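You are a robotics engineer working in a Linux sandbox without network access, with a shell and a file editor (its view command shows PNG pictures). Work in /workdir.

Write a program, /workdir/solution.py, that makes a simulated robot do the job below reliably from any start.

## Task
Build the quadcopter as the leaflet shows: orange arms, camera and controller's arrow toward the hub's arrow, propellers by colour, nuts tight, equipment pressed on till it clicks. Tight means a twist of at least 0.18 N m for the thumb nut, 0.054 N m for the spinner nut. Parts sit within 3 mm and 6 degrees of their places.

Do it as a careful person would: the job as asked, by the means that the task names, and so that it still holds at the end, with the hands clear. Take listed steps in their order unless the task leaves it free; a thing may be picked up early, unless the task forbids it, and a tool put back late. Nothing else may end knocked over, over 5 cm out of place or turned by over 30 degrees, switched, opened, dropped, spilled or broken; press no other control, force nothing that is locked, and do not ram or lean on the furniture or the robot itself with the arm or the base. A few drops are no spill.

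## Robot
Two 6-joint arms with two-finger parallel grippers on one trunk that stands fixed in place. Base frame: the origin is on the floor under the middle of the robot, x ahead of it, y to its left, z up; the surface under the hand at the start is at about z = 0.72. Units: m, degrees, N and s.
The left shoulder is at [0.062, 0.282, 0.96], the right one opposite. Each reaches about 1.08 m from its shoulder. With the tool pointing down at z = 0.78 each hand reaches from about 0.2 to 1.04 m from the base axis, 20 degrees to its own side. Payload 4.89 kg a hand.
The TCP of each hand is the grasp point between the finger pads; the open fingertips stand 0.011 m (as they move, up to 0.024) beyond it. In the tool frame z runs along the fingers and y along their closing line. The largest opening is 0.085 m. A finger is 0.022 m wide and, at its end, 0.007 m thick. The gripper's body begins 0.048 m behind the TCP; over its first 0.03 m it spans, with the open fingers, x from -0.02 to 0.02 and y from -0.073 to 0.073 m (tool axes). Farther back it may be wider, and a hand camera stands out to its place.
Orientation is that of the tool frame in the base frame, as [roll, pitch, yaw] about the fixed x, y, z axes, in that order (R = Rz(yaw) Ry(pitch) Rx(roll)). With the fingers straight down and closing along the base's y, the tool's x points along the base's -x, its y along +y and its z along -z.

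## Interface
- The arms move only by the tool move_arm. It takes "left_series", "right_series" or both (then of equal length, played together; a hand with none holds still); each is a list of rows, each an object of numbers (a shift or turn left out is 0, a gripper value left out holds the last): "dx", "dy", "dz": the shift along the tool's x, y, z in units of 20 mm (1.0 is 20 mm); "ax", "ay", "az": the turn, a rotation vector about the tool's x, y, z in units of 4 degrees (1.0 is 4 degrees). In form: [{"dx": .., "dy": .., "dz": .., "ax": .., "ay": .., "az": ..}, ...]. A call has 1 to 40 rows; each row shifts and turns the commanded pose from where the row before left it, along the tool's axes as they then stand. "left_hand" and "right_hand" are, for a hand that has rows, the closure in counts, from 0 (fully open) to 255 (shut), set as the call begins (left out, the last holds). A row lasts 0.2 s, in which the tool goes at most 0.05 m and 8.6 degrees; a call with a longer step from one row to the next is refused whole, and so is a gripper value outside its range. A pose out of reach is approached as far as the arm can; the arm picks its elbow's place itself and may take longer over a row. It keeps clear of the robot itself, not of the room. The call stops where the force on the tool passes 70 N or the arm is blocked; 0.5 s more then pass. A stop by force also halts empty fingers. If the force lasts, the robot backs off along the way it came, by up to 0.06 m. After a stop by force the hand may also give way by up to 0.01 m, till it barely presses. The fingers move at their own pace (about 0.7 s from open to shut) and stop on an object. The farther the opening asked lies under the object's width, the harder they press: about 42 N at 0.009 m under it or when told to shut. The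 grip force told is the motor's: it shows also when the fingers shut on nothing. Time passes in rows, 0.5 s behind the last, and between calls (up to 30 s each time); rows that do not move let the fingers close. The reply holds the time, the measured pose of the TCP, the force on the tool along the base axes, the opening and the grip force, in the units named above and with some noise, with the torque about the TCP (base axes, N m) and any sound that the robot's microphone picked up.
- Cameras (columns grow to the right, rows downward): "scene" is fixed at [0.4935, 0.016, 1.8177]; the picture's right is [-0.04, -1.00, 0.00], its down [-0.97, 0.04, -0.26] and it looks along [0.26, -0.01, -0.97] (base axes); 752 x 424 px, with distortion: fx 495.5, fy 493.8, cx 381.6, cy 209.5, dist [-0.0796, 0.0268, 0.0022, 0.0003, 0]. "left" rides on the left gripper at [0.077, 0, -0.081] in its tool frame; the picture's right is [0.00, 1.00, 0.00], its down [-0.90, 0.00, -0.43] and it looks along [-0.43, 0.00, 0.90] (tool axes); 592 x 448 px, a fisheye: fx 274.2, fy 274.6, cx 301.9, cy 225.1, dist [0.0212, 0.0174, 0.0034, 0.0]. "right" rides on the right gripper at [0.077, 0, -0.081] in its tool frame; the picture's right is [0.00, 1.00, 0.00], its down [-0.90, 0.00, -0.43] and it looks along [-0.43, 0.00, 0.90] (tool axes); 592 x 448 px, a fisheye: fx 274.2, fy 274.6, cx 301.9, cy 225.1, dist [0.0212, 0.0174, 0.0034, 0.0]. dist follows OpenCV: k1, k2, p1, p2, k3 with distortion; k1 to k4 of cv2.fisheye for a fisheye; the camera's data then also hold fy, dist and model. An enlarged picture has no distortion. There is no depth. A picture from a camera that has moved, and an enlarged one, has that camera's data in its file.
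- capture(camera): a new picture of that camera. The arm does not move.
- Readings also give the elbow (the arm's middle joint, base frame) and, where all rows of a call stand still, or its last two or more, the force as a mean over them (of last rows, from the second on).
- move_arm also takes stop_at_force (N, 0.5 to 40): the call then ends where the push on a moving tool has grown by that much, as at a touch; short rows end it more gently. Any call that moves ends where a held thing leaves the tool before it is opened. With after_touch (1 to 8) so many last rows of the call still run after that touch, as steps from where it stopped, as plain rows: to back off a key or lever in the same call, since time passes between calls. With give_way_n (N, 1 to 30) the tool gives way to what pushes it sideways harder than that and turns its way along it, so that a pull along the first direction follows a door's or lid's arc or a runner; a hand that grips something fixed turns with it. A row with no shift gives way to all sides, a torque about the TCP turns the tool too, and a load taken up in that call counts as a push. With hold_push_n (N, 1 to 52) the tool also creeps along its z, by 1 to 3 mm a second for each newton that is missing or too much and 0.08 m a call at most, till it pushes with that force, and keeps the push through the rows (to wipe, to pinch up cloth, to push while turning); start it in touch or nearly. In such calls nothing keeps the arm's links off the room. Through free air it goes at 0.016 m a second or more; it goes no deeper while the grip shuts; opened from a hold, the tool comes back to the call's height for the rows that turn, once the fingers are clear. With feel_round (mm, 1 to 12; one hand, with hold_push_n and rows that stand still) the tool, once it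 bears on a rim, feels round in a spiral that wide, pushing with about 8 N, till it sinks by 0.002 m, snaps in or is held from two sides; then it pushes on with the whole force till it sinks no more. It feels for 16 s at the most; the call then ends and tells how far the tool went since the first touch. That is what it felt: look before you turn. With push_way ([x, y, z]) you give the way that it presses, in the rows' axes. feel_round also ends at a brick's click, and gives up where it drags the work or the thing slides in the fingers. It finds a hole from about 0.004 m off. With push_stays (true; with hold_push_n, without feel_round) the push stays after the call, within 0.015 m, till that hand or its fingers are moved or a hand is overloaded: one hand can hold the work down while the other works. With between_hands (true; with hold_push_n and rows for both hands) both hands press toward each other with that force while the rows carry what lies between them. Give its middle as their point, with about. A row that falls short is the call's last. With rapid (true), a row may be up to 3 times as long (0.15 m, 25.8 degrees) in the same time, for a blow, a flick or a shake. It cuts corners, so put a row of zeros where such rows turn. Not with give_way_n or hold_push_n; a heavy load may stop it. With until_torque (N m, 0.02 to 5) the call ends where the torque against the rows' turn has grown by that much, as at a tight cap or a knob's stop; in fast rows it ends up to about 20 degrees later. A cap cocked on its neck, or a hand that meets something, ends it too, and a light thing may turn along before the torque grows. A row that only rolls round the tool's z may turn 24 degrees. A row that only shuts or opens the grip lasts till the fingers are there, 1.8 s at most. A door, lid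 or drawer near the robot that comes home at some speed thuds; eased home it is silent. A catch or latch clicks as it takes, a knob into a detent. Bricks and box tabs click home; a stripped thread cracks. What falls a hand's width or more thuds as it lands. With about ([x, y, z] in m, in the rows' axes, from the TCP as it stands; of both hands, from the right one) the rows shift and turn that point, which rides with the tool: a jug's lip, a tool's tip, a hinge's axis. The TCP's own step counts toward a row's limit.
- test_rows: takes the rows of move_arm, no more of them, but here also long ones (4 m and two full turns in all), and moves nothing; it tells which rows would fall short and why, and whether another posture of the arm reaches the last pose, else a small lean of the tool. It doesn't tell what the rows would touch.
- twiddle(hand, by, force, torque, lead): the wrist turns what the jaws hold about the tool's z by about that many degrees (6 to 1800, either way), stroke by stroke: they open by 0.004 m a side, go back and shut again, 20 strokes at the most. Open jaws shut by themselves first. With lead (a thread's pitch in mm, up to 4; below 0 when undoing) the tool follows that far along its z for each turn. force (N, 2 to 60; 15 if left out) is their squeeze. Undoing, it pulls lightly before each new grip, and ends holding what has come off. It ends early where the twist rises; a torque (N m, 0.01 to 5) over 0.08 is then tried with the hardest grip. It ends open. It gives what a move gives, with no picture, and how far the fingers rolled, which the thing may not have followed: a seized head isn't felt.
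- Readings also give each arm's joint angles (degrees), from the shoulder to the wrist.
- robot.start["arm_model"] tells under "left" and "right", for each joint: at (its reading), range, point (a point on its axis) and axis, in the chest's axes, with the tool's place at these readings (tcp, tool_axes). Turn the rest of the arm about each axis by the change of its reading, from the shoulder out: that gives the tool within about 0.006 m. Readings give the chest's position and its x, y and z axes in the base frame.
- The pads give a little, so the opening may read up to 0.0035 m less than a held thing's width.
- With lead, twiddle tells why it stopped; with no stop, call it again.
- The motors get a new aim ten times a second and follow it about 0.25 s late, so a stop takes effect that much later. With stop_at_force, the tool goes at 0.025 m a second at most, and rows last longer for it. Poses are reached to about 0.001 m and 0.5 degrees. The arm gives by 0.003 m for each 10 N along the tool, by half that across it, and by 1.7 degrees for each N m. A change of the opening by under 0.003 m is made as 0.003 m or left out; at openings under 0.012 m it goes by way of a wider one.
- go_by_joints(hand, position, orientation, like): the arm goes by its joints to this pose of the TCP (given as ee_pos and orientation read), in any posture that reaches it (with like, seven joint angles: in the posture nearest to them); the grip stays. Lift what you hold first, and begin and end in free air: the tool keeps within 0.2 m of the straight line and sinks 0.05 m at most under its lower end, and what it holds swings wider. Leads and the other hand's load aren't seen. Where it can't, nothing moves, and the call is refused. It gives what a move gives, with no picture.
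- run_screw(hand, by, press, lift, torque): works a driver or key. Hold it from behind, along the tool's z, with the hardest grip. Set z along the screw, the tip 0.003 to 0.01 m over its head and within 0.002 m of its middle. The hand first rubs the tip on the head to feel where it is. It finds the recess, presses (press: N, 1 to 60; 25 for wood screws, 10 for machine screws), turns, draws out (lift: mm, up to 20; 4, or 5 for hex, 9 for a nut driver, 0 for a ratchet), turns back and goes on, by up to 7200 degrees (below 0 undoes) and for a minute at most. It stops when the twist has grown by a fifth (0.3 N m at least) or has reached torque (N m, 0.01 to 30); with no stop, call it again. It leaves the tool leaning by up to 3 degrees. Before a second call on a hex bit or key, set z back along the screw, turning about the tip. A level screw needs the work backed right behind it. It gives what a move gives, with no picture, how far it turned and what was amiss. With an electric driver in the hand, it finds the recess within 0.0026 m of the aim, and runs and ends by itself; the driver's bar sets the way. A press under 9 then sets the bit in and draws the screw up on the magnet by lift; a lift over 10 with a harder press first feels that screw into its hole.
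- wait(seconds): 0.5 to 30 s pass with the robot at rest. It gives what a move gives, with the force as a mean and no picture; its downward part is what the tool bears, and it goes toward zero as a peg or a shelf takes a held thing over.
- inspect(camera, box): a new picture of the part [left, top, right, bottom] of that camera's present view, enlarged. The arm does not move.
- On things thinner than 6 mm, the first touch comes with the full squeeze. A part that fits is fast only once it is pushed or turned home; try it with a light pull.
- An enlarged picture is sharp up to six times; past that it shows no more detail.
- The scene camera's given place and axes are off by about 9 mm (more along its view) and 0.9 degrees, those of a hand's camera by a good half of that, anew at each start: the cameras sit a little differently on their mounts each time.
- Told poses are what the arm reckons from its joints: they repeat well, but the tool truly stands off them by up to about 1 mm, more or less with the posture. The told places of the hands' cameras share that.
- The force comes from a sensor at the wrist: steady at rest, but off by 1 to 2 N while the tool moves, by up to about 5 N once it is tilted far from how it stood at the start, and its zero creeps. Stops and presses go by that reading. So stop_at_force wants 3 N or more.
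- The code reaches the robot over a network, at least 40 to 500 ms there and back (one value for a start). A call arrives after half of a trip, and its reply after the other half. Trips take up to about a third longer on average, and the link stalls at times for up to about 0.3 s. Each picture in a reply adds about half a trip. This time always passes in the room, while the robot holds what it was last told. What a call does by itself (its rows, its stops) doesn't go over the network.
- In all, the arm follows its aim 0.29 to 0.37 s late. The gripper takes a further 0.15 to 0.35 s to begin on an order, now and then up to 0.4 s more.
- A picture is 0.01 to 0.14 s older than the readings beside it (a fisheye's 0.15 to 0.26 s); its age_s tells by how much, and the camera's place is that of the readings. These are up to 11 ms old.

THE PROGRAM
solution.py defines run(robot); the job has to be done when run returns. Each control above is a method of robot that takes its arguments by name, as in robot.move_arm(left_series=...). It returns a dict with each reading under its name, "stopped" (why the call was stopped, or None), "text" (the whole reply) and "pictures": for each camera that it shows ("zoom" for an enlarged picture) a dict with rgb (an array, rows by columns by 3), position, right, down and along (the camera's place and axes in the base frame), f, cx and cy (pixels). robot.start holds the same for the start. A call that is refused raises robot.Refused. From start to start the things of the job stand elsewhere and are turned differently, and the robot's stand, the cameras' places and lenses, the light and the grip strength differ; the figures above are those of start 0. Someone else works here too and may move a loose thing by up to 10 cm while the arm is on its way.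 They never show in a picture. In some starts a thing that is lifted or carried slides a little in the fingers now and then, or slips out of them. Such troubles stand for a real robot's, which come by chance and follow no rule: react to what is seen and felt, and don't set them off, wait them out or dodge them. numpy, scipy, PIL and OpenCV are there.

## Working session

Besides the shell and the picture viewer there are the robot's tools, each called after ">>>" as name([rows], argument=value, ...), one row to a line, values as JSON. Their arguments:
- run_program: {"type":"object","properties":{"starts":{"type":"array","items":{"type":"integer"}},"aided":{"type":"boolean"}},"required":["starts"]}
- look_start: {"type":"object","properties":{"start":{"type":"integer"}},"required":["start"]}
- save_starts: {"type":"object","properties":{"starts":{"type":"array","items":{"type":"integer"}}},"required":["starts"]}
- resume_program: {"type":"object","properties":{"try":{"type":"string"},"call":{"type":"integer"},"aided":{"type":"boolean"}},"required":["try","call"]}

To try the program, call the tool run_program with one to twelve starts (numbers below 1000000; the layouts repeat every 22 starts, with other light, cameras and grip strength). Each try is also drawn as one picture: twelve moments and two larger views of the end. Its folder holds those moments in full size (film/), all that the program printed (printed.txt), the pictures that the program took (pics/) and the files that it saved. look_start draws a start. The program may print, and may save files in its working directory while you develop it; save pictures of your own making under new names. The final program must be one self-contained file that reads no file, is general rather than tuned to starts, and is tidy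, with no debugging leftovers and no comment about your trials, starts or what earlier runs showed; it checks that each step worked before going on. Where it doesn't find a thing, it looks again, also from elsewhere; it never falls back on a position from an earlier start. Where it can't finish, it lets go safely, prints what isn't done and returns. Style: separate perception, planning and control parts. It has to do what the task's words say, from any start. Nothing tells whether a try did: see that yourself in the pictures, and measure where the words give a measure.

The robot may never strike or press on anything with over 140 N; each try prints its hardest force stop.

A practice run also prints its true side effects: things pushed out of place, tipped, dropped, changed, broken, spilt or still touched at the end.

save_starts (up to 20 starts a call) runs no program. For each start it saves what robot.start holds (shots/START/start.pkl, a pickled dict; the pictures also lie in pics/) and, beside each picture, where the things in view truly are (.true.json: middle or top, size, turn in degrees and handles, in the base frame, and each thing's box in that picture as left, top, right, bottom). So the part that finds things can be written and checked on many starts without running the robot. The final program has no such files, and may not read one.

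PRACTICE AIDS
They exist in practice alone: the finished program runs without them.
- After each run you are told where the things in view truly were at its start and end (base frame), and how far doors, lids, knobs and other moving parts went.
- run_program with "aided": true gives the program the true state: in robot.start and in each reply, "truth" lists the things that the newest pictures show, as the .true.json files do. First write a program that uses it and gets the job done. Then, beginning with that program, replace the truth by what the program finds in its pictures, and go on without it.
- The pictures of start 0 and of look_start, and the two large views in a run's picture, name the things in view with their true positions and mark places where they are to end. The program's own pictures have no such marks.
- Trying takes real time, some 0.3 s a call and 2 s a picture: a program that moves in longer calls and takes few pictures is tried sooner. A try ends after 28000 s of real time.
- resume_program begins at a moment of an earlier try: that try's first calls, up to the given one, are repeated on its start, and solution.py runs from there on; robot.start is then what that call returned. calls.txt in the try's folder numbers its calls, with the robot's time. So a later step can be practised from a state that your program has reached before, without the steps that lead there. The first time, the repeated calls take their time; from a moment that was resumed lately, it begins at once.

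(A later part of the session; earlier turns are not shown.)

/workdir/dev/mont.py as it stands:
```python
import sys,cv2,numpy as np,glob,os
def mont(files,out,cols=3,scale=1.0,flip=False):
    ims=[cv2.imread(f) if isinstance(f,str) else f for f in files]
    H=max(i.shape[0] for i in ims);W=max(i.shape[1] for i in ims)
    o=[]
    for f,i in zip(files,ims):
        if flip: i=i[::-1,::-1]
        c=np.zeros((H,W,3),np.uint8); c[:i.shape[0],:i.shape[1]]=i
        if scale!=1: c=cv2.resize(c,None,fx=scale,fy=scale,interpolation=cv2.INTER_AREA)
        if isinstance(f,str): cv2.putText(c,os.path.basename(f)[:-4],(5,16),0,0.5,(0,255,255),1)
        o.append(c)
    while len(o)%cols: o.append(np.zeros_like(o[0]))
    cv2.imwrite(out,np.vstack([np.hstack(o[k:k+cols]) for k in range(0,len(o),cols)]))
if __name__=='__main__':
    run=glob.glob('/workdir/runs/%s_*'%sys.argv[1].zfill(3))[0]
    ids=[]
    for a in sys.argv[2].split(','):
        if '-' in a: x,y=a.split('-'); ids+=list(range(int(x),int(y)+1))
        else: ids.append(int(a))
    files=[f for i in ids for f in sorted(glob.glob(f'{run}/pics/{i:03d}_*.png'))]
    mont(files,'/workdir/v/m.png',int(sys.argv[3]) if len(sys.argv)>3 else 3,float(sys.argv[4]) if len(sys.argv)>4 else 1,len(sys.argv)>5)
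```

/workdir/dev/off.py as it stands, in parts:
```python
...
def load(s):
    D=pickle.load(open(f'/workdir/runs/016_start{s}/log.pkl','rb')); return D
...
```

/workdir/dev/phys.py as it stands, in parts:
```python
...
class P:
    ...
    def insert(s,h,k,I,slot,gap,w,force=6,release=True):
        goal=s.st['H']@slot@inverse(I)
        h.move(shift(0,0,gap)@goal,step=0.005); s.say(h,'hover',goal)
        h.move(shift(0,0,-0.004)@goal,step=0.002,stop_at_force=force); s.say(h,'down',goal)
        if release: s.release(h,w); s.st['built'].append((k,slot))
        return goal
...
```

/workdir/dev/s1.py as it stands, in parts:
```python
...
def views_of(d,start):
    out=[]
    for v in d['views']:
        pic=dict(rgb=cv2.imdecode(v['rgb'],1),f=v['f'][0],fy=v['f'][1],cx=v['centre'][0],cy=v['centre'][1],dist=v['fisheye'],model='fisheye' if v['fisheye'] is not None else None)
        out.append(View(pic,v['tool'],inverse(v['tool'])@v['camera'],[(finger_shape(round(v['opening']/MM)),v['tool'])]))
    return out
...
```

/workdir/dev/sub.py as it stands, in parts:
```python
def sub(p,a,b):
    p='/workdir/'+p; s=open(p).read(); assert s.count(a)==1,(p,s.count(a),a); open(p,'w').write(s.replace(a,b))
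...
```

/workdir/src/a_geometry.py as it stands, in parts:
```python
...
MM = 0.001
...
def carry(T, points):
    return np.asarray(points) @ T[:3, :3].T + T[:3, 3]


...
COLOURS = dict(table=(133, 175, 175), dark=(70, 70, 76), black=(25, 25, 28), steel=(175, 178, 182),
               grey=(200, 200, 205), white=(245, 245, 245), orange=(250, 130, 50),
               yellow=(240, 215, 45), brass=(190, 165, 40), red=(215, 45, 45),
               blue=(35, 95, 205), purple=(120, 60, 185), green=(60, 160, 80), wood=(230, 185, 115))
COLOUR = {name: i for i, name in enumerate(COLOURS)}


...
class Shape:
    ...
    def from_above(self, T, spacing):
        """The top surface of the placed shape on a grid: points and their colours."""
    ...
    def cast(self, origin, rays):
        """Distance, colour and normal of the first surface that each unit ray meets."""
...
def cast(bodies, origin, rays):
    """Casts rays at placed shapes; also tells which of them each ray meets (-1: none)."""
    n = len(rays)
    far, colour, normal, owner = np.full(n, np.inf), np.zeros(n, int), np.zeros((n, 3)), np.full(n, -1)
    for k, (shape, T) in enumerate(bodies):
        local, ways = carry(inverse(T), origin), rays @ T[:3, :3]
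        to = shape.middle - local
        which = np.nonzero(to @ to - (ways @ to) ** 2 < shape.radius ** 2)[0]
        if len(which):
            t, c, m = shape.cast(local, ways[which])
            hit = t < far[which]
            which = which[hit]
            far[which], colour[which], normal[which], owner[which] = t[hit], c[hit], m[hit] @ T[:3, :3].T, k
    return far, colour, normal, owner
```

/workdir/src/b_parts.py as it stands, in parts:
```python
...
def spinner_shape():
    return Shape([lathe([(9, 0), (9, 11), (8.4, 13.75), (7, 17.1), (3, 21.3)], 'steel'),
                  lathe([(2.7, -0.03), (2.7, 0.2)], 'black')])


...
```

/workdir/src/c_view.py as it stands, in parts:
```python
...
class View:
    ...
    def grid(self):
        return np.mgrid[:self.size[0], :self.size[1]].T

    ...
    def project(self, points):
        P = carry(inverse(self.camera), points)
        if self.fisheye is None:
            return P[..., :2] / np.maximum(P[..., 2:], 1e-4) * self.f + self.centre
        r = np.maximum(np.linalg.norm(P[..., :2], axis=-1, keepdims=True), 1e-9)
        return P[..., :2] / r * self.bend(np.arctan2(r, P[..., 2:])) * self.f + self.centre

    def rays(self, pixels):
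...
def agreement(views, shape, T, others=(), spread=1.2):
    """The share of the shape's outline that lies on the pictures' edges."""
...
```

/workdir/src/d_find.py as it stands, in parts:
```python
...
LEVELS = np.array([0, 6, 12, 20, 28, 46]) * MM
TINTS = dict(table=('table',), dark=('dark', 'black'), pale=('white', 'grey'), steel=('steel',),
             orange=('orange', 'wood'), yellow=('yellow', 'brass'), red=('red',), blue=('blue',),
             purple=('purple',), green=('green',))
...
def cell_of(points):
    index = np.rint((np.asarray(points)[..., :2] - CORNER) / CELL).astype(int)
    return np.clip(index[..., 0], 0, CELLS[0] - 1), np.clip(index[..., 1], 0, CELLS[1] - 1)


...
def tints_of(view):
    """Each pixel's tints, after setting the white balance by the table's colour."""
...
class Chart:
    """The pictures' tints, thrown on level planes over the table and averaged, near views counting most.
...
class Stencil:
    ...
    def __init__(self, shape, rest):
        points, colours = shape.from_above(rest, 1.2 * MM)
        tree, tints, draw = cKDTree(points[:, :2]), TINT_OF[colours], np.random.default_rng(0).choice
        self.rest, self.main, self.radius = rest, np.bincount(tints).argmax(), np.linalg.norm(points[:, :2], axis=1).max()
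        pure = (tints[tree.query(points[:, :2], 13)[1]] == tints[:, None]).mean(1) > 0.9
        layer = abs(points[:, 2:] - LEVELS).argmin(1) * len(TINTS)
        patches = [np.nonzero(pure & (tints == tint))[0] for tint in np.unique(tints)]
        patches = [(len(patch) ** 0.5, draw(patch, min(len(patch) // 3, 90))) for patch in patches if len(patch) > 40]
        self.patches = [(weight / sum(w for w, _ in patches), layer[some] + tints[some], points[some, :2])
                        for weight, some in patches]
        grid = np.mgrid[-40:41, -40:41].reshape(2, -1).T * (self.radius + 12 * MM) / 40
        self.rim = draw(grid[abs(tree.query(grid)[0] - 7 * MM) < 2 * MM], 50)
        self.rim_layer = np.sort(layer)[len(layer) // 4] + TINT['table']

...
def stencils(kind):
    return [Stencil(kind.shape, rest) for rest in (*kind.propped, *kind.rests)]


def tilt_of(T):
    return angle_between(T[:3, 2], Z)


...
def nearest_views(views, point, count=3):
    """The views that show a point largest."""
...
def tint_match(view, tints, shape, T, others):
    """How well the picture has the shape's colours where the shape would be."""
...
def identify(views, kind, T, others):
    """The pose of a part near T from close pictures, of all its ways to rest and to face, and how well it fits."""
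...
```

```bash
cd /workdir && for s in 7 8 9; do echo == $s; grep -n "DONE 15" runs/019_start$s/log.txt; sed -n '/DONE 15/,$p' runs/019_start$s/log.txt | cut -c1-170 | head -60; done
```

```text
== 7
292: 606 1536 DONE 15 h-3 a0 a0 a-1 a-1 d-3
 606 1536 DONE 15 h-3 a0 a0 a-1 a-1 d-3
 606 1536 STEP 16 spinner nut cpu 151
 606 1536   TAKE spinner nut left [3.0 -0.0 5.5] lean 0/0 skew 0 open 34 to [424.7 -10.8 729.0] t90
 609 1548    take spinnernut #171 q0.25 [-0.4 0.8 -0.0] [-0.0 0.0 1.3] tr -
 612 1555    shut 17.9 F [-0.9 -0.8 0.5]
 613 1555    sight_grip spinnernut #172 q0.26 [-0.1 -0.3 -0.1] [0.2 -0.0 1.4] tr -
 616 1562    held #173 q0.33 [-0.5 0.0 1.3] [-0.0 -2.5 0.1] tr - SLID
 619 1568    lower from [-0.5 -0.3 10.3] to [1.1 0.2 -1.2] touch F [-0.5 -0.7 0.9]
 626 1586    identify spinner nut #174 q0.35 at [429.5 -7.7 729.0] moved [4.6 3.0 0.0] tr - cpu1
 626 1586   TAKE spinner nut right [2.1 0.0 11.2] lean 30/60 skew 0 open 34 to [430.0 -20.0 720.0] t0
 628 1596    take spinnernut #175 q0.27 [-0.2 0.2 0.0] [-0.0 -0.0 -0.3] tr -
 631 1603    shut 17.5 F [-1.1 -0.5 -0.3]
 632 1603    sight_grip spinnernut #176 q0.26 [-0.5 1.0 -0.2] [-0.5 -0.3 -0.2] tr -
 635 1612    held #177 q0.36 [-0.1 -0.0 0.1] [-0.2 1.7 0.1] tr - 
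 638 1618    lower from [-1.0 0.1 10.4] to [0.2 -0.2 -1.2] touch F [2.9 -0.9 -1.3]
 645 1636    identify spinner nut #178 q0.27 at [429.5 -19.9 720.0] moved [-0.5 0.1 0.0] tr - cpu1
 645 1636 SETBACK the spinner nut is not where it was seen True
 668 1668    find_build build #179 q0.60 [0.3 -0.5 -0.5] [-0.0 -0.0 -0.2] 
 668 1668    stock True missing [] cpu4
 668 1668 STEP 16 spinner nut cpu 158
 672 1683    identify spinner nut #181 q0.00 at [487.1 -233.1 729.0] moved [-13.5 10.5 0.0] tr - cpu1
 672 1683 SETBACK the spinner nut is not where it was seen True
 695 1718    find_build build #182 q0.59 [-0.4 -0.0 -0.2] [0.0 -0.0 -0.0] 
 695 1718    stock True missing [] cpu8
 695 1718 STEP 16 spinner nut cpu 167
 699 1734    identify spinner nut #184 q0.34 at [833.3 -351.5 729.0] moved [-3.3 3.5 -0.0] tr - cpu1
 699 1734   TAKE spinner nut right [2.1 0.0 11.2] lean 30/60 skew 0 open 34 to [720.0 -90.0 720.0] t0
 701 1740    take spinnernut #185 q0.51 [1.0 -0.4 -0.0] [0.0 0.0 0.3] tr -
 704 1747    shut 17.9 F [1.6 1.1 -0.6]
 705 1747    sight_grip spinnernut #186 q0.46 [-0.4 0.2 0.1] [-0.0 -0.1 -0.3] tr -
 708 1755    held #187 q0.54 [0.0 0.1 -0.0] [0.0 0.2 -3.9] tr - 
 711 1762    lower from [0.2 0.4 10.0] to [0.2 0.4 -0.3] touch F [-2.0 -1.2 0.5]
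 717 1774    identify spinner nut #188 q0.34 at [720.4 -89.7 720.0] moved [0.4 0.3 0.0] tr - cpu1
 717 1774   TAKE spinner nut left [0.0 0.0 2.0] lean 0/0 skew 0 open 34 to [575.2 -79.3 781.7] t0
 720 1785    take spinnernut #189 q0.31 [-0.9 0.6 -0.0] [-0.0 -0.0 3.0] tr -
 723 1792    shut 17.5 F [-1.0 0.3 0.1]
 724 1792    sight_grip spinnernut #190 q0.40 [-0.2 0.0 -0.2] [-0.1 -0.7 -1.8] tr -
 727 1797    held #191 q0.56 [-0.0 0.0 0.0] [-0.0 -0.1 -2.0] tr - 
 727 1797    sight_anchors orangearm #192 q0.71 [-1.4 0.5 0.1] [0.0 -0.0 0.2] tr [-0.5 -0.6 0.4] y-0 t0/0
 729 1800    held #193 q0.53 [0.0 -0.0 0.0] [-0.0 0.1 2.0] tr - 
 729 1800    sight_anchors orangearm #194 q0.63 [-0.0 -0.1 -0.1] [-0.0 -0.0 -0.1] tr [-0.5 -0.7 0.3] y-0 t0/0
 731 1804    lower from [-0.3 0.5 12.2] to [0.1 0.2 4.9] touch F [-1.6 0.8 1.6]
 732 1847    twiddle (680.0, 0.8) 680.0 [0.2 0.3 -1.3] F [-0.7 0.6 -0.2]
 734 1894    twiddle (680.0, 0.8) 680.0 [0.0 -0.3 -1.2] F [-1.2 0.1 -0.4]
 736 1942    twiddle (680.0, 0.8) 680.0 [0.2 0.3 -1.7] F [-1.0 0.1 -0.5]
 739 1951    shut 17.5 F [-0.5 -0.1 0.8]
 740 1960    wring (60.0, 0.08) False [-0.3 -0.9 1.4] [-0.2 -0.3 59.7] F [-1.7 1.1 11.7] T [-30.0 -220.0 -30.0]
 744 1969    shut 17.5 F [-1.7 -1.2 -0.1]
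 745 1978    wring (60.0, 0.08) False [-0.9 -0.1 2.3] [-0.3 -0.1 59.9] F [-1.5 0.0 12.7] T [50.0 -190.0 10.0]
 749 1986    shut 17.9 F [-0.8 -0.1 0.1]
 750 1991    STOPPED move_arm stopped in row 18 (left hand): the torque grew by the amount asked; the commanded pose is now the measured one
 750 1991    wring (60.0, 0.08) True [-1.1 0.1 2.5] [-0.2 -0.1 20.6] F [-0.9 -0.6 1.5] T [90.0 -190.0 -100.0]
 754 1998    sight_anchors orangearm #195 q0.67 [0.6 0.3 -0.0] [0.0 -0.0 -0.7] tr [-1.0 -0.5 0.3] y-0 t0/0
 754 1998    confirm spinnernut #196 q0.58 [0.2 -0.1 0.0] [0.0 -0.0 6.1] tr -
 754 1998 DONE 16 h-3 a-1 a0 a-1 a-1 d-3
 754 1998 STEP 17 spinner nut cpu 171
 759 2011    identify spinner nut #197 q0.28 at [809.9 -437.7 729.0] moved [0.5 1.0 0.0] tr - cpu1
 759 2011   TAKE spinner nut right [2.1 0.0 11.2] lean 30/60 skew 0 open 34 to [720.0 -90.0 720.0] t0
 761 2018    take spinnernut #198 q0.38 [-0.1 0.1 -0.0] [0.0 -0.0 -1.6] tr -
 764 2024    shut 17.9 F [2.6 0.2 -1.3]
== 8
266: 538 1358 DONE 15 h-3 a-1 a-1 a0 a-1 d-2
 538 1358 DONE 15 h-3 a-1 a-1 a0 a-1 d-2
 538 1358 STEP 16 spinner nut cpu 94
 542 1365    identify spinner nut #156 q0.31 at [800.5 -144.1 720.0] moved [1.7 1.2 -0.0] tr - cpu0
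 542 1365   TAKE spinner nut right [0.0 0.0 2.0] lean 0/0 skew 0 open 34 to [567.1 -124.9 782.6] t0
 544 1370    take spinnernut #157 q0.29 [0.3 -0.3 -0.0] [0.0 -0.0 2.9] tr -
 547 1377    shut 17.6 F [-0.4 -0.2 0.2]
 548 1377    sight_grip spinnernut #158 q0.42 [0.4 -0.2 -0.1] [-0.2 -0.2 -2.2] tr -
 551 1382    held #159 q0.49 [-0.0 -0.0 0.0] [-0.0 -0.3 -0.0] tr - 
 551 1382    sight_anchors orangearm #160 q0.63 [0.1 -0.2 0.1] [-0.0 0.0 -0.1] tr [-0.4 0.4 1.4] y0 t0/0
 553 1385    held #161 q0.51 [-0.0 0.0 0.1] [-0.0 -0.2 4.0] tr - 
 553 1385    sight_anchors orangearm #162 q0.60 [0.0 -0.2 0.1] [-0.0 0.0 -0.1] tr [-0.4 0.2 1.5] y0 t0/0
 555 1389    lower from [0.2 -0.4 11.4] to [0.1 0.1 4.0] touch F [-0.6 0.2 -0.3]
 556 1430    twiddle (680.0, 0.8) 680.0 [-1.1 -0.8 -1.0] F [-0.6 0.1 -0.6]
 558 1475    twiddle (680.0, 0.8) 680.0 [-0.2 -0.2 -0.9] F [-0.3 0.2 -1.0]
 560 1522    twiddle (680.0, 0.8) 680.0 [0.3 0.1 -2.1] F [-0.6 0.5 -0.9]
 563 1530    shut 17.6 F [-0.3 -0.6 -0.7]
 564 1539    wring (60.0, 0.08) False [-0.5 -0.6 2.6] [-0.0 -0.4 59.5] F [-0.4 -2.9 10.2] T [-20.0 40.0 10.0]
 568 1548    shut 17.6 F [-0.2 -0.8 -0.2]
 569 1557    wring (60.0, 0.08) False [-0.4 -0.8 3.2] [-0.1 -0.0 59.7] F [-0.9 -2.5 11.6] T [-130.0 -50.0 20.0]
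 573 1565    shut 17.6 F [0.7 0.1 -1.1]
 574 1572    STOPPED move_arm stopped in row 22 (right hand): the torque grew by the amount asked; the commanded pose is now the measured one
 574 1572    wring (60.0, 0.08) True [-1.2 -0.5 3.6] [-0.0 -0.3 28.0] F [-1.1 -0.5 1.4] T [70.0 -70.0 -100.0]
 578 1578    sight_anchors orangearm #163 q0.56 [0.1 0.2 -0.0] [-0.0 0.0 0.4] tr [-0.3 -0.6 1.4] y1 t0/0
 578 1578    confirm spinnernut #164 q0.49 [0.1 0.1 -0.0] [0.0 -0.0 -5.9] tr -
 578 1578 DONE 16 h-3 a-1 a-1 a0 a-1 d-2
 578 1578 STEP 17 spinner nut cpu 96
 582 1588    identify spinner nut #165 q0.31 at [872.0 -163.9 729.0] moved [2.5 -0.9 -0.0] tr - cpu1
 582 1588   TAKE spinner nut right [3.0 -0.0 5.5] lean 0/0 skew 0 open 34 to [714.7 140.8 729.0] t90
 584 1593    take spinnernut #166 q0.27 [-0.5 -0.3 0.0] [0.0 -0.0 -1.2] tr -
 587 1600    shut 18.0 F [-0.3 0.3 0.0]
 588 1600    sight_grip spinnernut #167 q0.31 [0.6 -0.3 -0.1] [0.1 -0.5 0.4] tr -
 591 1606    held #168 q0.35 [-0.1 0.0 0.3] [0.0 -0.6 0.1] tr - 
 594 1612    lower from [0.2 -0.6 10.3] to [-0.2 -0.0 -0.5] touch F [-0.8 0.4 -0.3]
 601 1632    identify spinner nut #169 q0.40 at [710.2 141.9 729.0] moved [-4.5 1.2 0.0] tr - cpu1
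 601 1632   TAKE spinner nut left [2.1 0.0 11.2] lean 30/60 skew 0 open 34 to [600.0 220.0 720.0] t0
 603 1641    take spinnernut #170 q0.28 [0.2 -0.5 -0.0] [0.0 -0.0 0.2] tr -
 606 1648    shut 17.6 F [-0.1 0.1 1.6]
 607 1648    sight_grip spinnernut #171 q0.32 [-0.4 -0.9 -0.3] [0.8 -0.5 -1.8] tr -
 610 1656    held #172 q0.41 [-0.1 -0.1 0.0] [-0.1 1.1 4.1] tr - 
 613 1662    lower from [-0.3 0.4 10.1] to [0.4 -0.1 -0.6] touch F [-1.5 0.7 1.3]
 619 1675    identify spinner nut #173 q0.17 at [600.7 220.2 741.3] moved [0.7 0.2 0.0] tr - cpu1
 619 1675 SETBACK the spinner nut is not where it was seen True
 642 1708    find_build build #174 q0.58 [-1.0 -0.4 -0.1] [0.0 0.0 0.2] 
 642 1708    stock True missing [] cpu4
 642 1708 STEP 17 spinner nut cpu 104
 646 1721    identify spinner nut #176 q0.16 at [569.8 -43.7 729.0] moved [12.6 8.5 0.0] tr - cpu1
 646 1721 SETBACK the spinner nut is not where it was seen True
 670 1762    find_build build #177 q0.56 [0.0 -0.0 0.0] [0.0 0.0 0.0] 
 670 1762    stock True missing [] cpu3
 670 1762 STEP 17 spinner nut cpu 108
 674 1775    identify spinner nut #179 q0.00 at [614.9 54.1 741.3] moved [10.5 -13.5 1.6] tr - cpu1
 674 1775 SETBACK the spinner nut is not where it was seen True
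 697 1809    find_build build #180 q0.57 [-0.0 0.1 -0.3] [0.0 0.0 0.1] 
 697 1809    stock True missing [] cpu4
 697 1809 STEP 17 spinner nut cpu 113
 701 1821    identify spinner nut #182 q0.12 at [533.3 -51.0 741.3] moved [-13.8 11.1 1.6] tr - cpu1
 701 1821 SETBACK the spinner nut is not where it was seen True
 724 1858    find_build build #183 q0.58 [0.2 -0.1 -0.1] [0.0 0.0 -0.0] 
 724 1858    stock True missing [] cpu4
 724 1858 STEP 17 spinner nut cpu 118
== 9
275: 538 1313 DONE 15 h1 a-2 a0 a-1 a-3 d1
 538 1313 DONE 15 h1 a-2 a0 a-1 a-3 d1
 538 1313 STEP 16 spinner nut cpu 95
 542 1321    identify spinner nut #161 q0.30 at [717.8 -459.0 729.0] moved [-2.3 4.8 -1.6] tr - cpu1
 542 1321   TAKE spinner nut right [2.1 0.0 11.2] lean 30/60 skew 0 open 34 to [420.0 -20.0 720.0] t0
 544 1327    take spinnernut #162 q0.36 [-0.0 -0.6 -0.0] [0.0 0.0 -1.3] tr -
 547 1334    shut 17.8 F [1.4 0.1 -0.2]
 548 1334    sight_grip spinnernut #163 q0.42 [-0.2 -0.0 -0.2] [0.5 0.3 0.3] tr -
 551 1343    held #164 q0.51 [0.0 0.1 0.1] [-0.1 0.2 -4.0] tr - 
 554 1349    lower from [-0.3 0.0 10.6] to [-0.2 0.0 0.2] touch F [-0.4 -0.9 -1.0]
 561 1366    identify spinner nut #165 q0.10 at [415.6 -18.9 729.0] moved [6.2 -0.1 -1.6] tr - cpu1
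 561 1366 SETBACK the spinner nut is not where it was seen True
 584 1399    find_build build #166 q0.52 [-1.0 -0.6 0.2] [0.0 -0.0 -0.2] 
 584 1399    stock True missing [] cpu3
 584 1399 STEP 16 spinner nut cpu 101
 588 1412    identify spinner nut #168 q0.21 at [476.6 -190.8 729.0] moved [-14.0 -13.6 -1.6] tr - cpu0
 588 1412 SETBACK there is no way to take the spinner nut True
 611 1448    find_build build #169 q0.52 [0.3 -0.0 0.1] [0.0 -0.0 -0.0] 
 611 1448    stock True missing [] cpu3
 611 1448 STEP 16 spinner nut cpu 107
 615 1463    identify spinner nut #171 q0.18 at [481.8 -185.5 729.0] moved [-10.4 -10.1 -1.6] tr - cpu0
 615 1463 SETBACK there is no way to take the spinner nut True
 639 1506    find_build build #172 q0.53 [-0.2 0.1 -0.1] [0.0 -0.0 -0.0] 
 639 1506    stock True missing [] cpu3
 639 1506 STEP 16 spinner nut cpu 112
 643 1520    identify spinner nut #174 q0.40 at [569.6 -248.4 729.0] moved [-14.4 -8.3 0.0] tr - cpu0
 643 1520 SETBACK there is no way to take the spinner nut True
 666 1556    find_build build #175 q0.52 [-0.2 0.0 0.1] [0.0 -0.0 0.0] 
 666 1556    stock True missing [] cpu4
 666 1556 STEP 16 spinner nut cpu 118
 670 1571    identify spinner nut #177 q0.18 at [482.0 -185.7 729.0] moved [-10.2 -10.8 -1.6] tr - cpu1
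 670 1571 SETBACK there is no way to take the spinner nut True
 694 1612    find_build build #178 q0.53 [0.4 -0.0 -0.1] [0.0 0.0 -0.0] 
 694 1612    stock True missing [] cpu3
 694 1612 STEP 16 spinner nut cpu 125
 698 1624    identify spinner nut #180 q0.09 at [484.4 -179.5 729.0] moved [-9.9 -11.9 -1.6] tr - cpu1
 698 1624 SETBACK the spinner nut is not where it was seen True
 721 1659    find_build build #181 q0.52 [-0.3 -0.1 -0.1] [0.0 -0.0 -0.1] 
 721 1659    stock True missing [] cpu4
 721 1659 STEP 16 spinner nut cpu 129
 725 1673    identify spinner nut #183 q0.10 at [522.2 -130.0 729.0] moved [-6.9 -0.8 -1.6] tr - cpu1
 725 1673 SETBACK the spinner nut is not where it was seen True
 748 1706    find_build build #184 q0.51 [0.2 -0.0 0.0] [0.0 0.0 0.1] 
 748 1706    stock True missing [] cpu3
 748 1706 STEP 16 spinner nut cpu 133
 753 1721    identify spinner nut #186 q0.00 at [556.4 -264.3 729.0] moved [6.5 6.5 0.0] tr - cpu0
 753 1721 SETBACK the spinner nut is not where it was seen True
 776 1755    find_build build #187 q0.53 [-0.1 -0.1 0.0] [0.0 -0.0 0.0] 
 776 1755    stock True missing [] cpu4
 776 1755 STEP 16 spinner nut cpu 138
 780 1768    identify spinner nut #189 q0.00 at [552.6 -240.9 729.0] moved [13.5 13.5 0.0] tr - cpu1
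 780 1768 SETBACK the spinner nut is not where it was seen True
 803 1802    find_build build #190 q0.53 [-0.0 0.1 -0.0] [0.0 -0.0 -0.2] 
 803 1802    stock True missing [] cpu3
 803 1802 STEP 16 spinner nut cpu 143
 807 1814    identify spinner nut #192 q0.08 at [612.4 -220.5 741.3] moved [8.4 11.5 0.0] tr - cpu1
 807 1814 SETBACK the spinner nut is not where it was seen True
 808 1822 END cpu 144 mem 413 MB
```

```bash
cd /workdir && cat dev/core.py dev/d.py dev/s1.py dev/sub.py | head -90
```

```text
import glob,os,pickle,sys,json,time
for _f in sorted(glob.glob('/workdir/src/*.py')):
    exec(compile(open(_f).read(),_f,'exec'))
sys.path.insert(0,'/workdir/dev')
from mont import mont
np.set_printoptions(suppress=True,precision=3,linewidth=200)
def told(pic):
    R=np.stack([pic['right'],pic['down'],pic['along']],1); u,_,v=np.linalg.svd(R)
    return pose(u@v,pic['position'])
def draw(view,shape,T,others=(),im=None,col=(0,0,255),sp=3):
    im=view.rgb[:,:,::-1].copy() if im is None else im
    o=Outline(view,shape,T,others,sp)
    for u in o.pixels: 
        x,y=np.round(u).astype(int); im[y,x]=col
    return im
"""python dev/d.py RUN_start n n n... -> v/m.png of dump overlays"""
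import sys,glob,cv2,numpy as np
run=sys.argv[1]; S=500; ims=[]
for n in sys.argv[2:]:
    if n.startswith('s='): S=int(n[2:]); continue
    for f in sorted(glob.glob(f'/workdir/runs/{run}/dump/{int(n):03d}*')):
        im=cv2.imread(f); k=S/max(im.shape[:2]); im=cv2.resize(im,None,fx=k,fy=k,interpolation=cv2.INTER_AREA); c=np.zeros((S,S,3),np.uint8); c[:im.shape[0],:im.shape[1]]=im
        cv2.putText(c,f.split('/')[-1][:-4],(4,14),0,.45,(0,255,0),1); ims.append(c)
cols=min(len(ims),max(1,1600//S))
while len(ims)%cols: ims.append(np.zeros_like(ims[0]))
cv2.imwrite('/workdir/v/m.png',np.vstack([np.hstack(ims[i:i+cols]) for i in range(0,len(ims),cols)]))
import sys; sys.path.insert(0,'/workdir/dev')
from core import *
def views_of(d,start):
    out=[]
    for v in d['views']:
        pic=dict(rgb=cv2.imdecode(v['rgb'],1),f=v['f'][0],fy=v['f'][1],cx=v['centre'][0],cy=v['centre'][1],dist=v['fisheye'],model='fisheye' if v['fisheye'] is not None else None)
        out.append(View(pic,v['tool'],inverse(v['tool'])@v['camera'],[(finger_shape(round(v['opening']/MM)),v['tool'])]))
    return out
if __name__=='__main__':
    d=pickle.load(open('/workdir/runs/018_start2/keep/stock001.pkl','rb')); V=views_of(d,None); c=Chart(V)
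    im=np.dstack([c.layers[0,0],c.bare*255,c.table*255]).astype(np.uint8); cv2.imwrite('/workdir/v/m2.png',im[::-1,::-1])
def sub(p,a,b):
    p='/workdir/'+p; s=open(p).read(); assert s.count(a)==1,(p,s.count(a),a); open(p,'w').write(s.replace(a,b))
def cut(p,a,z,b):
    """replace from a up to (not including) z"""
    p='/workdir/'+p; s=open(p).read(); assert s.count(a)==1,(p,s.count(a),a); i=s.index(a); j=s.index(z,i+len(a)) if z else len(s); open(p,'w').write(s[:i]+b+s[j:])
```

```bash
cd /workdir && python3 dev/d.py 019_start9 s=400 161 165 168 174 && cp v/m.png v/m1.png && python3 dev/d.py 019_start8 s=400 156 165 173 176
```

```text
(no output)
```

View /workdir/v/m1.png

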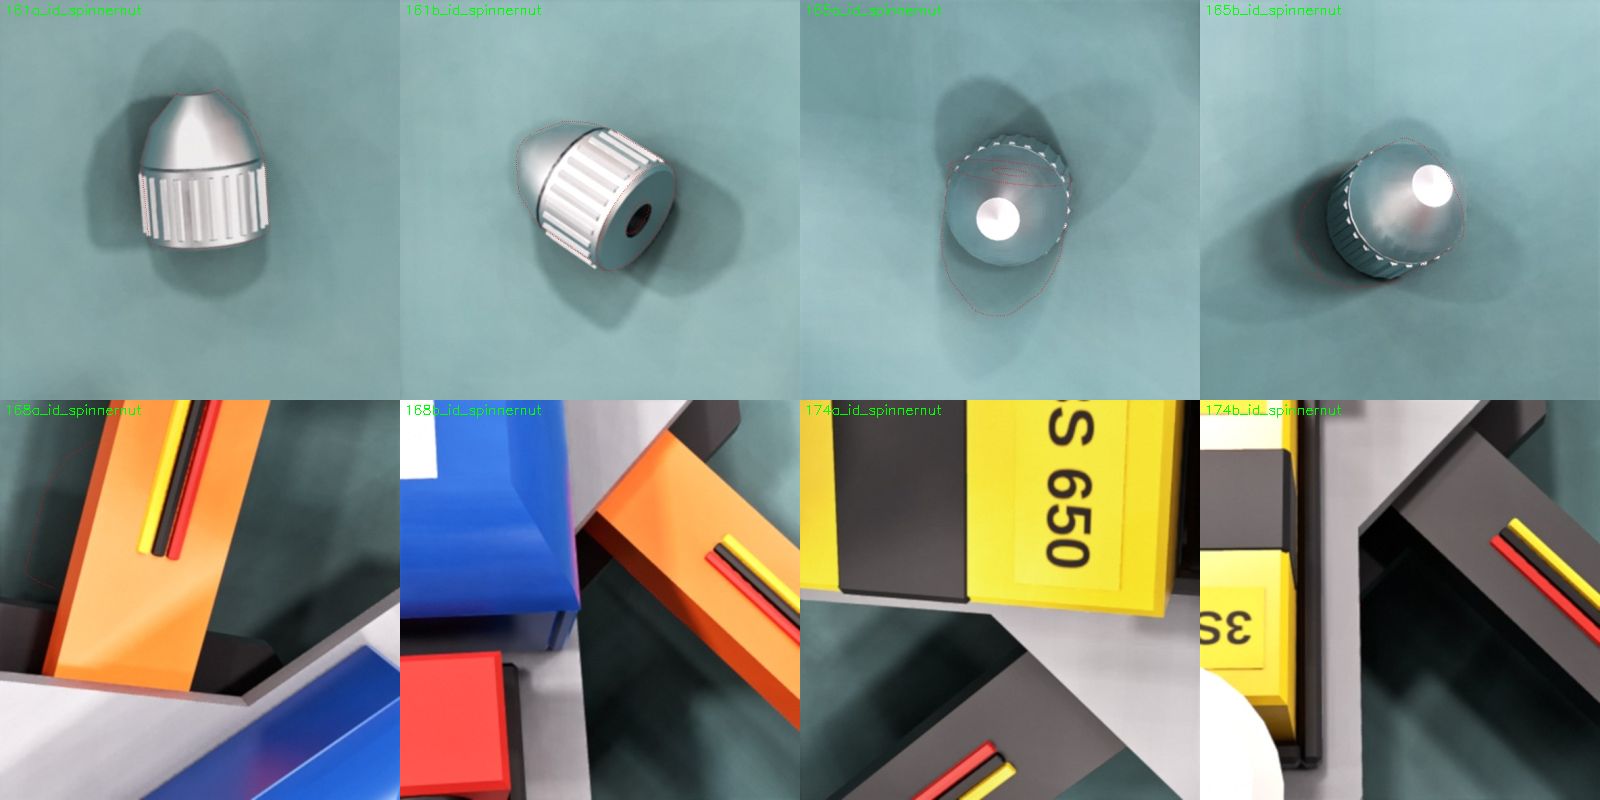

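View /workdir/v/m.png

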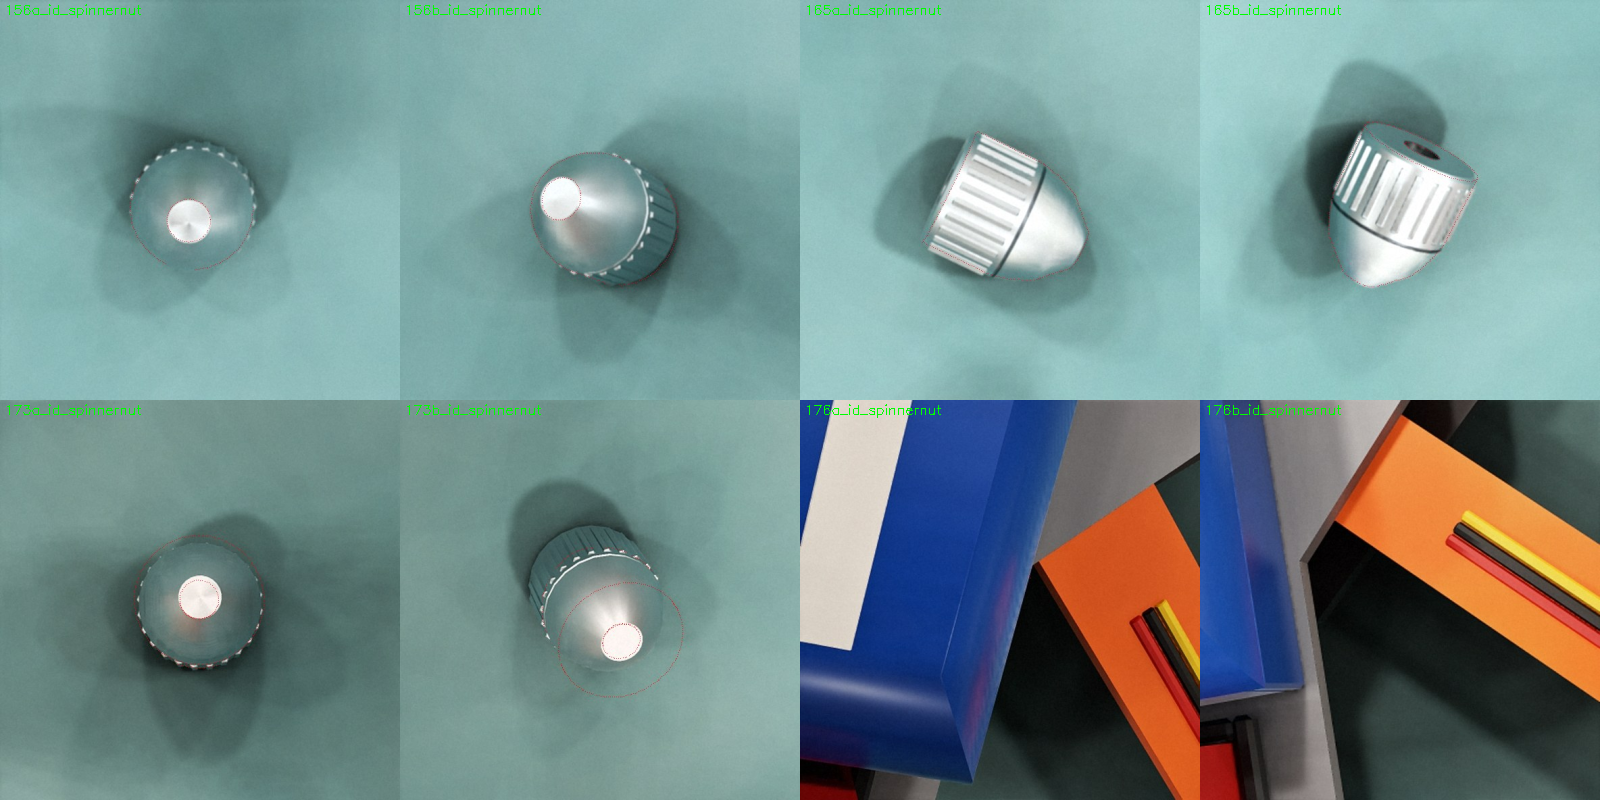

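```bash
cd /workdir && cat > dev/m1.py <<'E'
from s1 import *
L=[('9',161),('8',156),('8',165),('7',174),('7',178),('7',184),('7',188),('7',197),('8',169)]
rows=[]
for s,n in L:
    d=pickle.load(open(f'/workdir/runs/019_start{s}/keep/id{n:03d}.pkl','rb')); V=views_of(d,None); P=d['P']
    for v in V:
        g=v.grid[::3,::3].reshape(-1,2); r=v.rays(g); far,c,nm,ow=cast([(SPINNER.shape,P)],v.origin,r)
        k=(ow==0)&(c==COLOUR['steel']); up=(r[:,2]-2*(r*nm).sum(1)*nm[:,2])[k]; t=tints_of(v)[g[k,1],g[k,0]]
        rows.append(np.c_[up,t,v.rgb[g[k,1],g[k,0]]])
R=np.vstack(rows); print(list(TINTS))
for a in np.arange(-1,1,.125):
    k=(R[:,0]>=a)&(R[:,0]<a+.125); print('%.2f'%a,k.sum(),R[k,1:5].mean(0).round(),R[k,-3:].mean(0).round())
# survey crops round upright spinners
ims=[]
for run,n,p in (('019_start9',167,(420,-20)),('019_start7',180,(430,-20)),('019_start8',175,(600,220)),('019_start8',1,(800.5,-144))):
    f=glob.glob(f'/workdir/runs/{run}/keep/stock{n:03d}.pkl') or sorted(glob.glob(f'/workdir/runs/{run}/keep/stock*.pkl'))[1:2]
    d=pickle.load(open(f[0],'rb')); V=views_of(d,None); c=Chart(V); p=np.r_[p,735]*MM; row=[]
    for v in nearest_views(V,p,3):
        u=np.int32(v.project(p)); row.append(cv2.resize(cv2.getRectSubPix(v.rgb[:,:,::-1].copy(),(50,50),tuple(map(float,u))),(200,200),interpolation=cv2.INTER_CUBIC))
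    while len(row)<3: row.append(np.zeros((200,200,3),np.uint8))
    i,j=cell_of(p)
    for k in (1,2,3,4): row.append(cv2.resize(np.dstack([c.layers[k,t,i-12:i+13,j-12:j+13] for t in (0,3,2)]),(200,200),interpolation=cv2.INTER_NEAREST))
    ims.append(np.hstack(row))
cv2.imwrite('/workdir/v/m.png',np.vstack(ims))
E
cd dev && python3 m1.py
```

```text
['table', 'dark', 'pale', 'steel', 'orange', 'yellow', 'red', 'blue', 'purple', 'green']
-1.00 7790 [197.  16.  38.  50.] [ 80. 106. 107.]
-0.88 2572 [213.   4.  36.  38.] [ 93. 123. 125.]
-0.75 4225 [177.   8.  68.  73.] [105. 132. 133.]
-0.62 2854 [171.   7.  75.  80.] [110. 136. 137.]
-0.50 2837 [151.  15.  87.  98.] [109. 134. 136.]
-0.38 3772 [105.  12. 136. 144.] [127. 147. 148.]
-0.25 4914 [104.  15. 133. 143.] [130. 150. 150.]
-0.12 3074 [ 85.  13. 153. 162.] [132. 150. 150.]
0.00 4892 [ 49.  18. 186. 199.] [146. 161. 161.]
0.12 3575 [ 17.  17. 220. 232.] [164. 172. 170.]
0.25 3692 [  5.  11. 237. 245.] [173. 179. 178.]
0.38 2459 [  3.   9. 242. 248.] [198. 202. 201.]
0.50 4006 [  2.   5. 246. 250.] [212. 213. 212.]
0.62 4236 [  1.   5. 247. 251.] [225. 226. 226.]
0.75 4847 [  1.   4. 248. 251.] [223. 223. 223.]
0.88 8359 [  0.   2. 252. 253.] [225. 225. 225.]
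```

View /workdir/v/m.png

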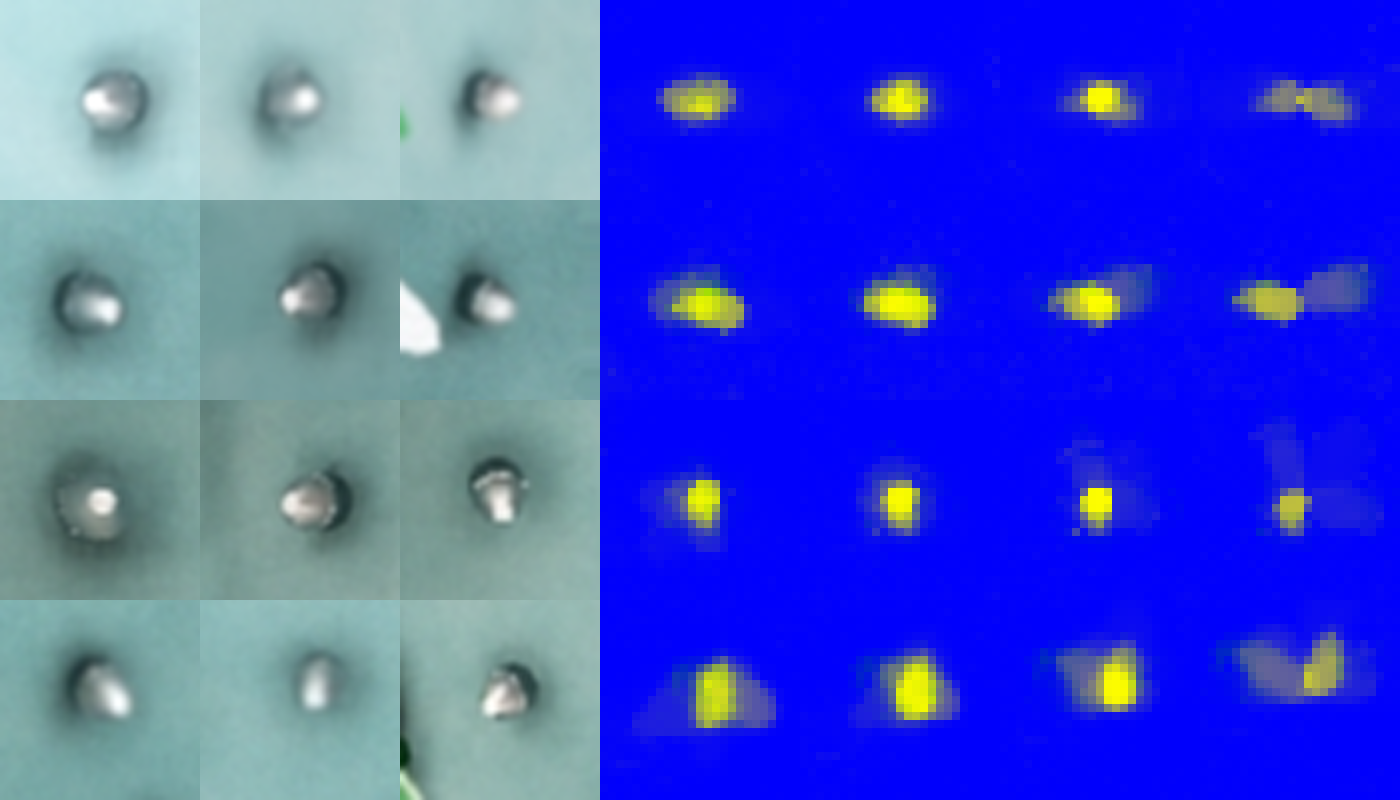

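```bash
cd /workdir && cat > /tmp/e.py <<'E'
import sys; sys.path.insert(0,'/workdir/dev')
from sub import *
sub('src/a_geometry.py',"blue=(35, 95, 205), purple=(120, 60, 185), green=(60, 160, 80), wood=(230, 185, 115))","blue=(35, 95, 205), purple=(120, 60, 185), green=(60, 160, 80), wood=(230, 185, 115),\n               chrome=(175, 178, 182))")
sub('src/a_geometry.py',"COLOUR = {name: i for i, name in enumerate(COLOURS)}","COLOUR = {name: i for i, name in enumerate(COLOURS)}\nMIRRORED = np.array([COLOUR['table'], COLOUR['steel'], COLOUR['white']])")
sub('src/a_geometry.py','''    """Casts rays at placed shapes; also tells which of them each ray meets (-1: none)."""''','''    """Casts rays at placed shapes; also tells which of them each ray meets (-1: none).

    Chrome takes the colour of what it mirrors: the table below, or the bright ceiling.
    """''')
sub('src/a_geometry.py',"""m[hit] @ T[:3, :3].T, k
""","""m[hit] @ T[:3, :3].T, k
    chrome = colour == COLOUR['chrome']
    rise = rays[chrome, 2] - 2 * (rays[chrome] * normal[chrome]).sum(1) * normal[chrome, 2]
    colour[chrome] = MIRRORED[np.digitize(rise, (-0.35, 0.3))]
""")
sub('src/b_parts.py',"(3, 21.3)], 'steel')","(3, 21.3)], 'chrome')")
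sub('src/d_find.py',"steel=('steel',)","steel=('steel', 'chrome')")
sub('src/d_find.py',"shape.from_above(rest, 1.2 * MM)","shape.from_above(rest, min(1.2 * MM, shape.radius / 30))")
sub('src/d_find.py',"np.bincount(tints).argmax()","1 + np.bincount(tints)[1:].argmax()")
E
python3 /tmp/e.py; cat > dev/m2.py <<'E'
from s1 import *
KN={s.kind.name:s.kind for s in STEPS}
for f in sorted(glob.glob('/workdir/runs/01[89]*/keep/id*.pkl')):
    d=pickle.load(open(f,'rb'))
    if d['kind']!='spinner nut': continue
    V=views_of(d,None); O=[(KN[n].shape,Q) for n,Q in d.get('others',[])]
    P,q=identify(V,SPINNER,d['T'],O); ti=[tint_match(v,tints_of(v),SPINNER.shape,P,O) for v in V]
    print(f.split('/')[3][4:],f[-7:-4],'q%.2f'%q,[round(agreement([v],SPINNER.shape,P,O,2.0),2) for v in V],np.round(ti,2),'tilt %.0f (was %.0f)'%(tilt_of(P),tilt_of(d['P'])),(carry(P,SPINNER.shape.middle)*1000).round(1),((carry(P,SPINNER.shape.middle)-carry(d['P'],SPINNER.shape.middle))*1000).round(1))
for s in stencils(SPINNER): print(tilt_of(s.rest),s.main,[(round(w,2),set(l%len(TINTS)),len(p)) for w,l,p in s.patches])
E
cd dev && python3 m2.py
```

```text
start0 075 q0.42 [np.float64(0.29), np.float64(0.21)] [0.64 0.73] tilt 0 (was 0) [ 937.4 -257.9  730.7] [ 0. -0.  0.]
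start0 076 q0.32 [np.float64(0.36), np.float64(0.24)] [0.85 0.86] tilt 90 (was 90) [ 946.8 -325.3  729. ] [0.1 0.1 0. ]
start5 060 q0.38 [np.float64(0.25), np.float64(0.14)] [0.69 0.78] tilt 0 (was 0) [ 961.5 -307.1  730.7] [-0. -0.  0.]
start7 013 q0.44 [np.float64(0.4), np.float64(0.47)] [0.85 0.87] tilt 90 (was 90) [ 739.3 -139.6  729. ] [-0.  0.  0.]
start7 095 q0.53 [np.float64(0.48), np.float64(0.35)] [0.74 0.69] tilt 0 (was 180) [ 837.  -301.9  730.7] [ 0.   0.3 -0. ]
start7 174 q0.41 [np.float64(0.42), np.float64(0.32)] [0.85 0.84] tilt 90 (was 90) [434.5 -17.  729. ] [-0.1 -0.   0. ]
start7 178 q0.42 [np.float64(0.35), np.float64(0.15)] [0.68 0.73] tilt 0 (was 0) [429.5 -19.8 730.7] [-0.1  0.   0. ]
start7 181 q0.03 [0.0, np.float64(0.03)] [0.   0.88] tilt 90 (was 90) [ 488.7 -238.2  729. ] [8.6 2.9 0. ]
start7 184 q0.38 [np.float64(0.36), np.float64(0.31)] [0.85 0.89] tilt 90 (was 90) [ 825.3 -344.5  729. ] [-0.  0. -0.]
start7 188 q0.44 [np.float64(0.46), np.float64(0.35)] [0.69 0.77] tilt 0 (was 0) [720.5 -89.7 730.7] [ 0.1  0.  -0. ]
start7 197 q0.31 [np.float64(0.32), np.float64(0.27)] [0.86 0.83] tilt 90 (was 90) [ 810.8 -427.   729. ] [-0.4  0.1  0. ]
start7 201 q0.35 [np.float64(0.55), np.float64(0.15)] [0.69 0.77] tilt 0 (was 0) [720.2 -90.  730.7] [ 0. -0. -0.]
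start7 204 q0.04 [np.float64(0.04), np.float64(0.03)] [0.53 0.54] tilt 90 (was 180) [ 519.9 -262.5  729. ] [ 26.6 -22.   -1.6]
start7 207 q0.14 [np.float64(0.02), np.float64(0.25)] [0.86 0.01] tilt 180 (was 90) [ 517.6 -281.4  730.7] [-0.4  0.9  1.6]
start8 156 q0.43 [np.float64(0.37), np.float64(0.21)] [0.65 0.78] tilt 0 (was 0) [ 800.5 -144.1  730.7] [-0.  0.  0.]
start8 165 q0.33 [np.float64(0.26), np.float64(0.33)] [0.83 0.83] tilt 90 (was 90) [ 882.5 -163.3  729. ] [-0.1 -0.1 -0. ]
start8 169 q0.45 [np.float64(0.41), np.float64(0.25)] [0.82 0.87] tilt 90 (was 90) [715.5 151.2 729. ] [ 0. -0. -0.]
start8 173 q0.50 [np.float64(0.53), np.float64(0.18)] [0.67 0.82] tilt 0 (was 180) [600.4 220.  730.7] [-0.2 -0.2 -0. ]
start8 176 q0.40 [0.0, np.float64(0.4)] [0. 0.] tilt 180 (was 90) [568.  -75.4 730.7] [  2.2 -21.9   1.6]
start8 179 q0.02 [np.float64(0.01), np.float64(0.03)] [0.56 0.55] tilt 90 (was 180) [613.9  57.4 729. ] [-1.1  3.3 -1.6]
start8 182 q0.05 [np.float64(0.05), np.float64(0.03)] [0.42 0.46] tilt 90 (was 180) [559.  -48.9 729. ] [25.7  2.1 -1.6]
start8 185 q0.17 [np.float64(0.07), np.float64(0.19)] [0.61 0.  ] tilt 180 (was 90) [496.8   1.5 730.7] [-27.   24.7   1.6]
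start8 188 q0.00 [0.0, 0.0] [0. 0.] tilt 90 (was 90) [604.5  48.5 729. ] [-4.  8.  0.]
start8 191 q0.55 [np.float64(0.63), np.float64(0.44)] [0.12 0.28] tilt 90 (was 90) [508.2   3.6 729. ] [8.5 1.  0. ]
start8 194 q0.26 [np.float64(0.38), np.float64(0.04)] [0.46 0.43] tilt 90 (was 90) [571.   58.4 729. ] [-1.6  0.1  0. ]
start8 197 q0.05 [np.float64(0.02), np.float64(0.09)] [0.33 0.18] tilt 90 (was 90) [563.1 -81.6 729. ] [ 0.1 -0.   0. ]
start8 200 q0.33 [np.float64(0.35), np.float64(0.25)] [0.26 0.37] tilt 90 (was 90) [474.3   4.3 729. ] [ 6.   0.7 -0. ]
start9 161 q0.29 [np.float64(0.33), np.float64(0.24)] [0.87 0.81] tilt 90 (was 90) [ 711.8 -450.   729. ] [-0.   0.1  0. ]
start9 165 q0.46 [np.float64(0.52), np.float64(0.36)] [0.64 0.72] tilt 0 (was 90) [420.2 -19.2 730.7] [-6.   0.9  1.6]
start9 168 q0.20 [np.float64(0.11), np.float64(0.19)] [0.28 0.24] tilt 0 (was 90) [ 490.9 -181.4  730.7] [24.5  6.3  1.6]
start9 171 q0.08 [np.float64(0.08), np.float64(0.07)] [0.47 0.18] tilt 90 (was 90) [ 469.1 -185.6  729. ] [-2.6 -3.1 -0. ]
start9 174 q0.60 [0.0, np.float64(0.6)] [0. 0.] tilt 180 (was 90) [ 575.2 -240.8  730.7] [ 2.2 -2.6  1.6]
start9 177 q0.07 [np.float64(0.07), np.float64(0.06)] [0.45 0.12] tilt 90 (was 90) [ 468.7 -185.4  729. ] [-3.  -2.7 -0. ]
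start9 180 q0.10 [np.float64(0.01), np.float64(0.27)] [0.28 0.58] tilt 90 (was 90) [ 474.  -182.5  729. ] [-0.1 -0.6 -0. ]
start9 183 q0.13 [np.float64(0.01), np.float64(0.21)] [0.22 0.36] tilt 90 (was 90) [ 549.3 -141.2  729. ] [21.3 -2.3  0. ]
start9 186 q0.00 [0.0, 0.0] [0. 0.] tilt 90 (was 90) [ 554.5 -253.4  729. ] [4. 2. 0.]
start9 189 q0.01 [0.0, np.float64(0.02)] [0.13 0.31] tilt 0 (was 90) [ 551.2 -260.2  730.7] [-6.2 -9.8  1.6]
start9 192 q0.14 [np.float64(0.0), np.float64(0.27)] [0.02 0.23] tilt 90 (was 180) [ 608.5 -222.5  729. ] [-3.9 -2.  -1.6]
0.0 3 [(0.39, {np.int64(0)}, 90), (0.2, {np.int64(2)}, 29), (0.42, {np.int64(3)}, 90)]
90.0 2 [(0.3, {np.int64(0)}, 84), (0.5, {np.int64(2)}, 90), (0.2, {np.int64(3)}, 39)]
180.0 2 [(0.19, {np.int64(1)}, 19), (0.81, {np.int64(2)}, 90)]
```

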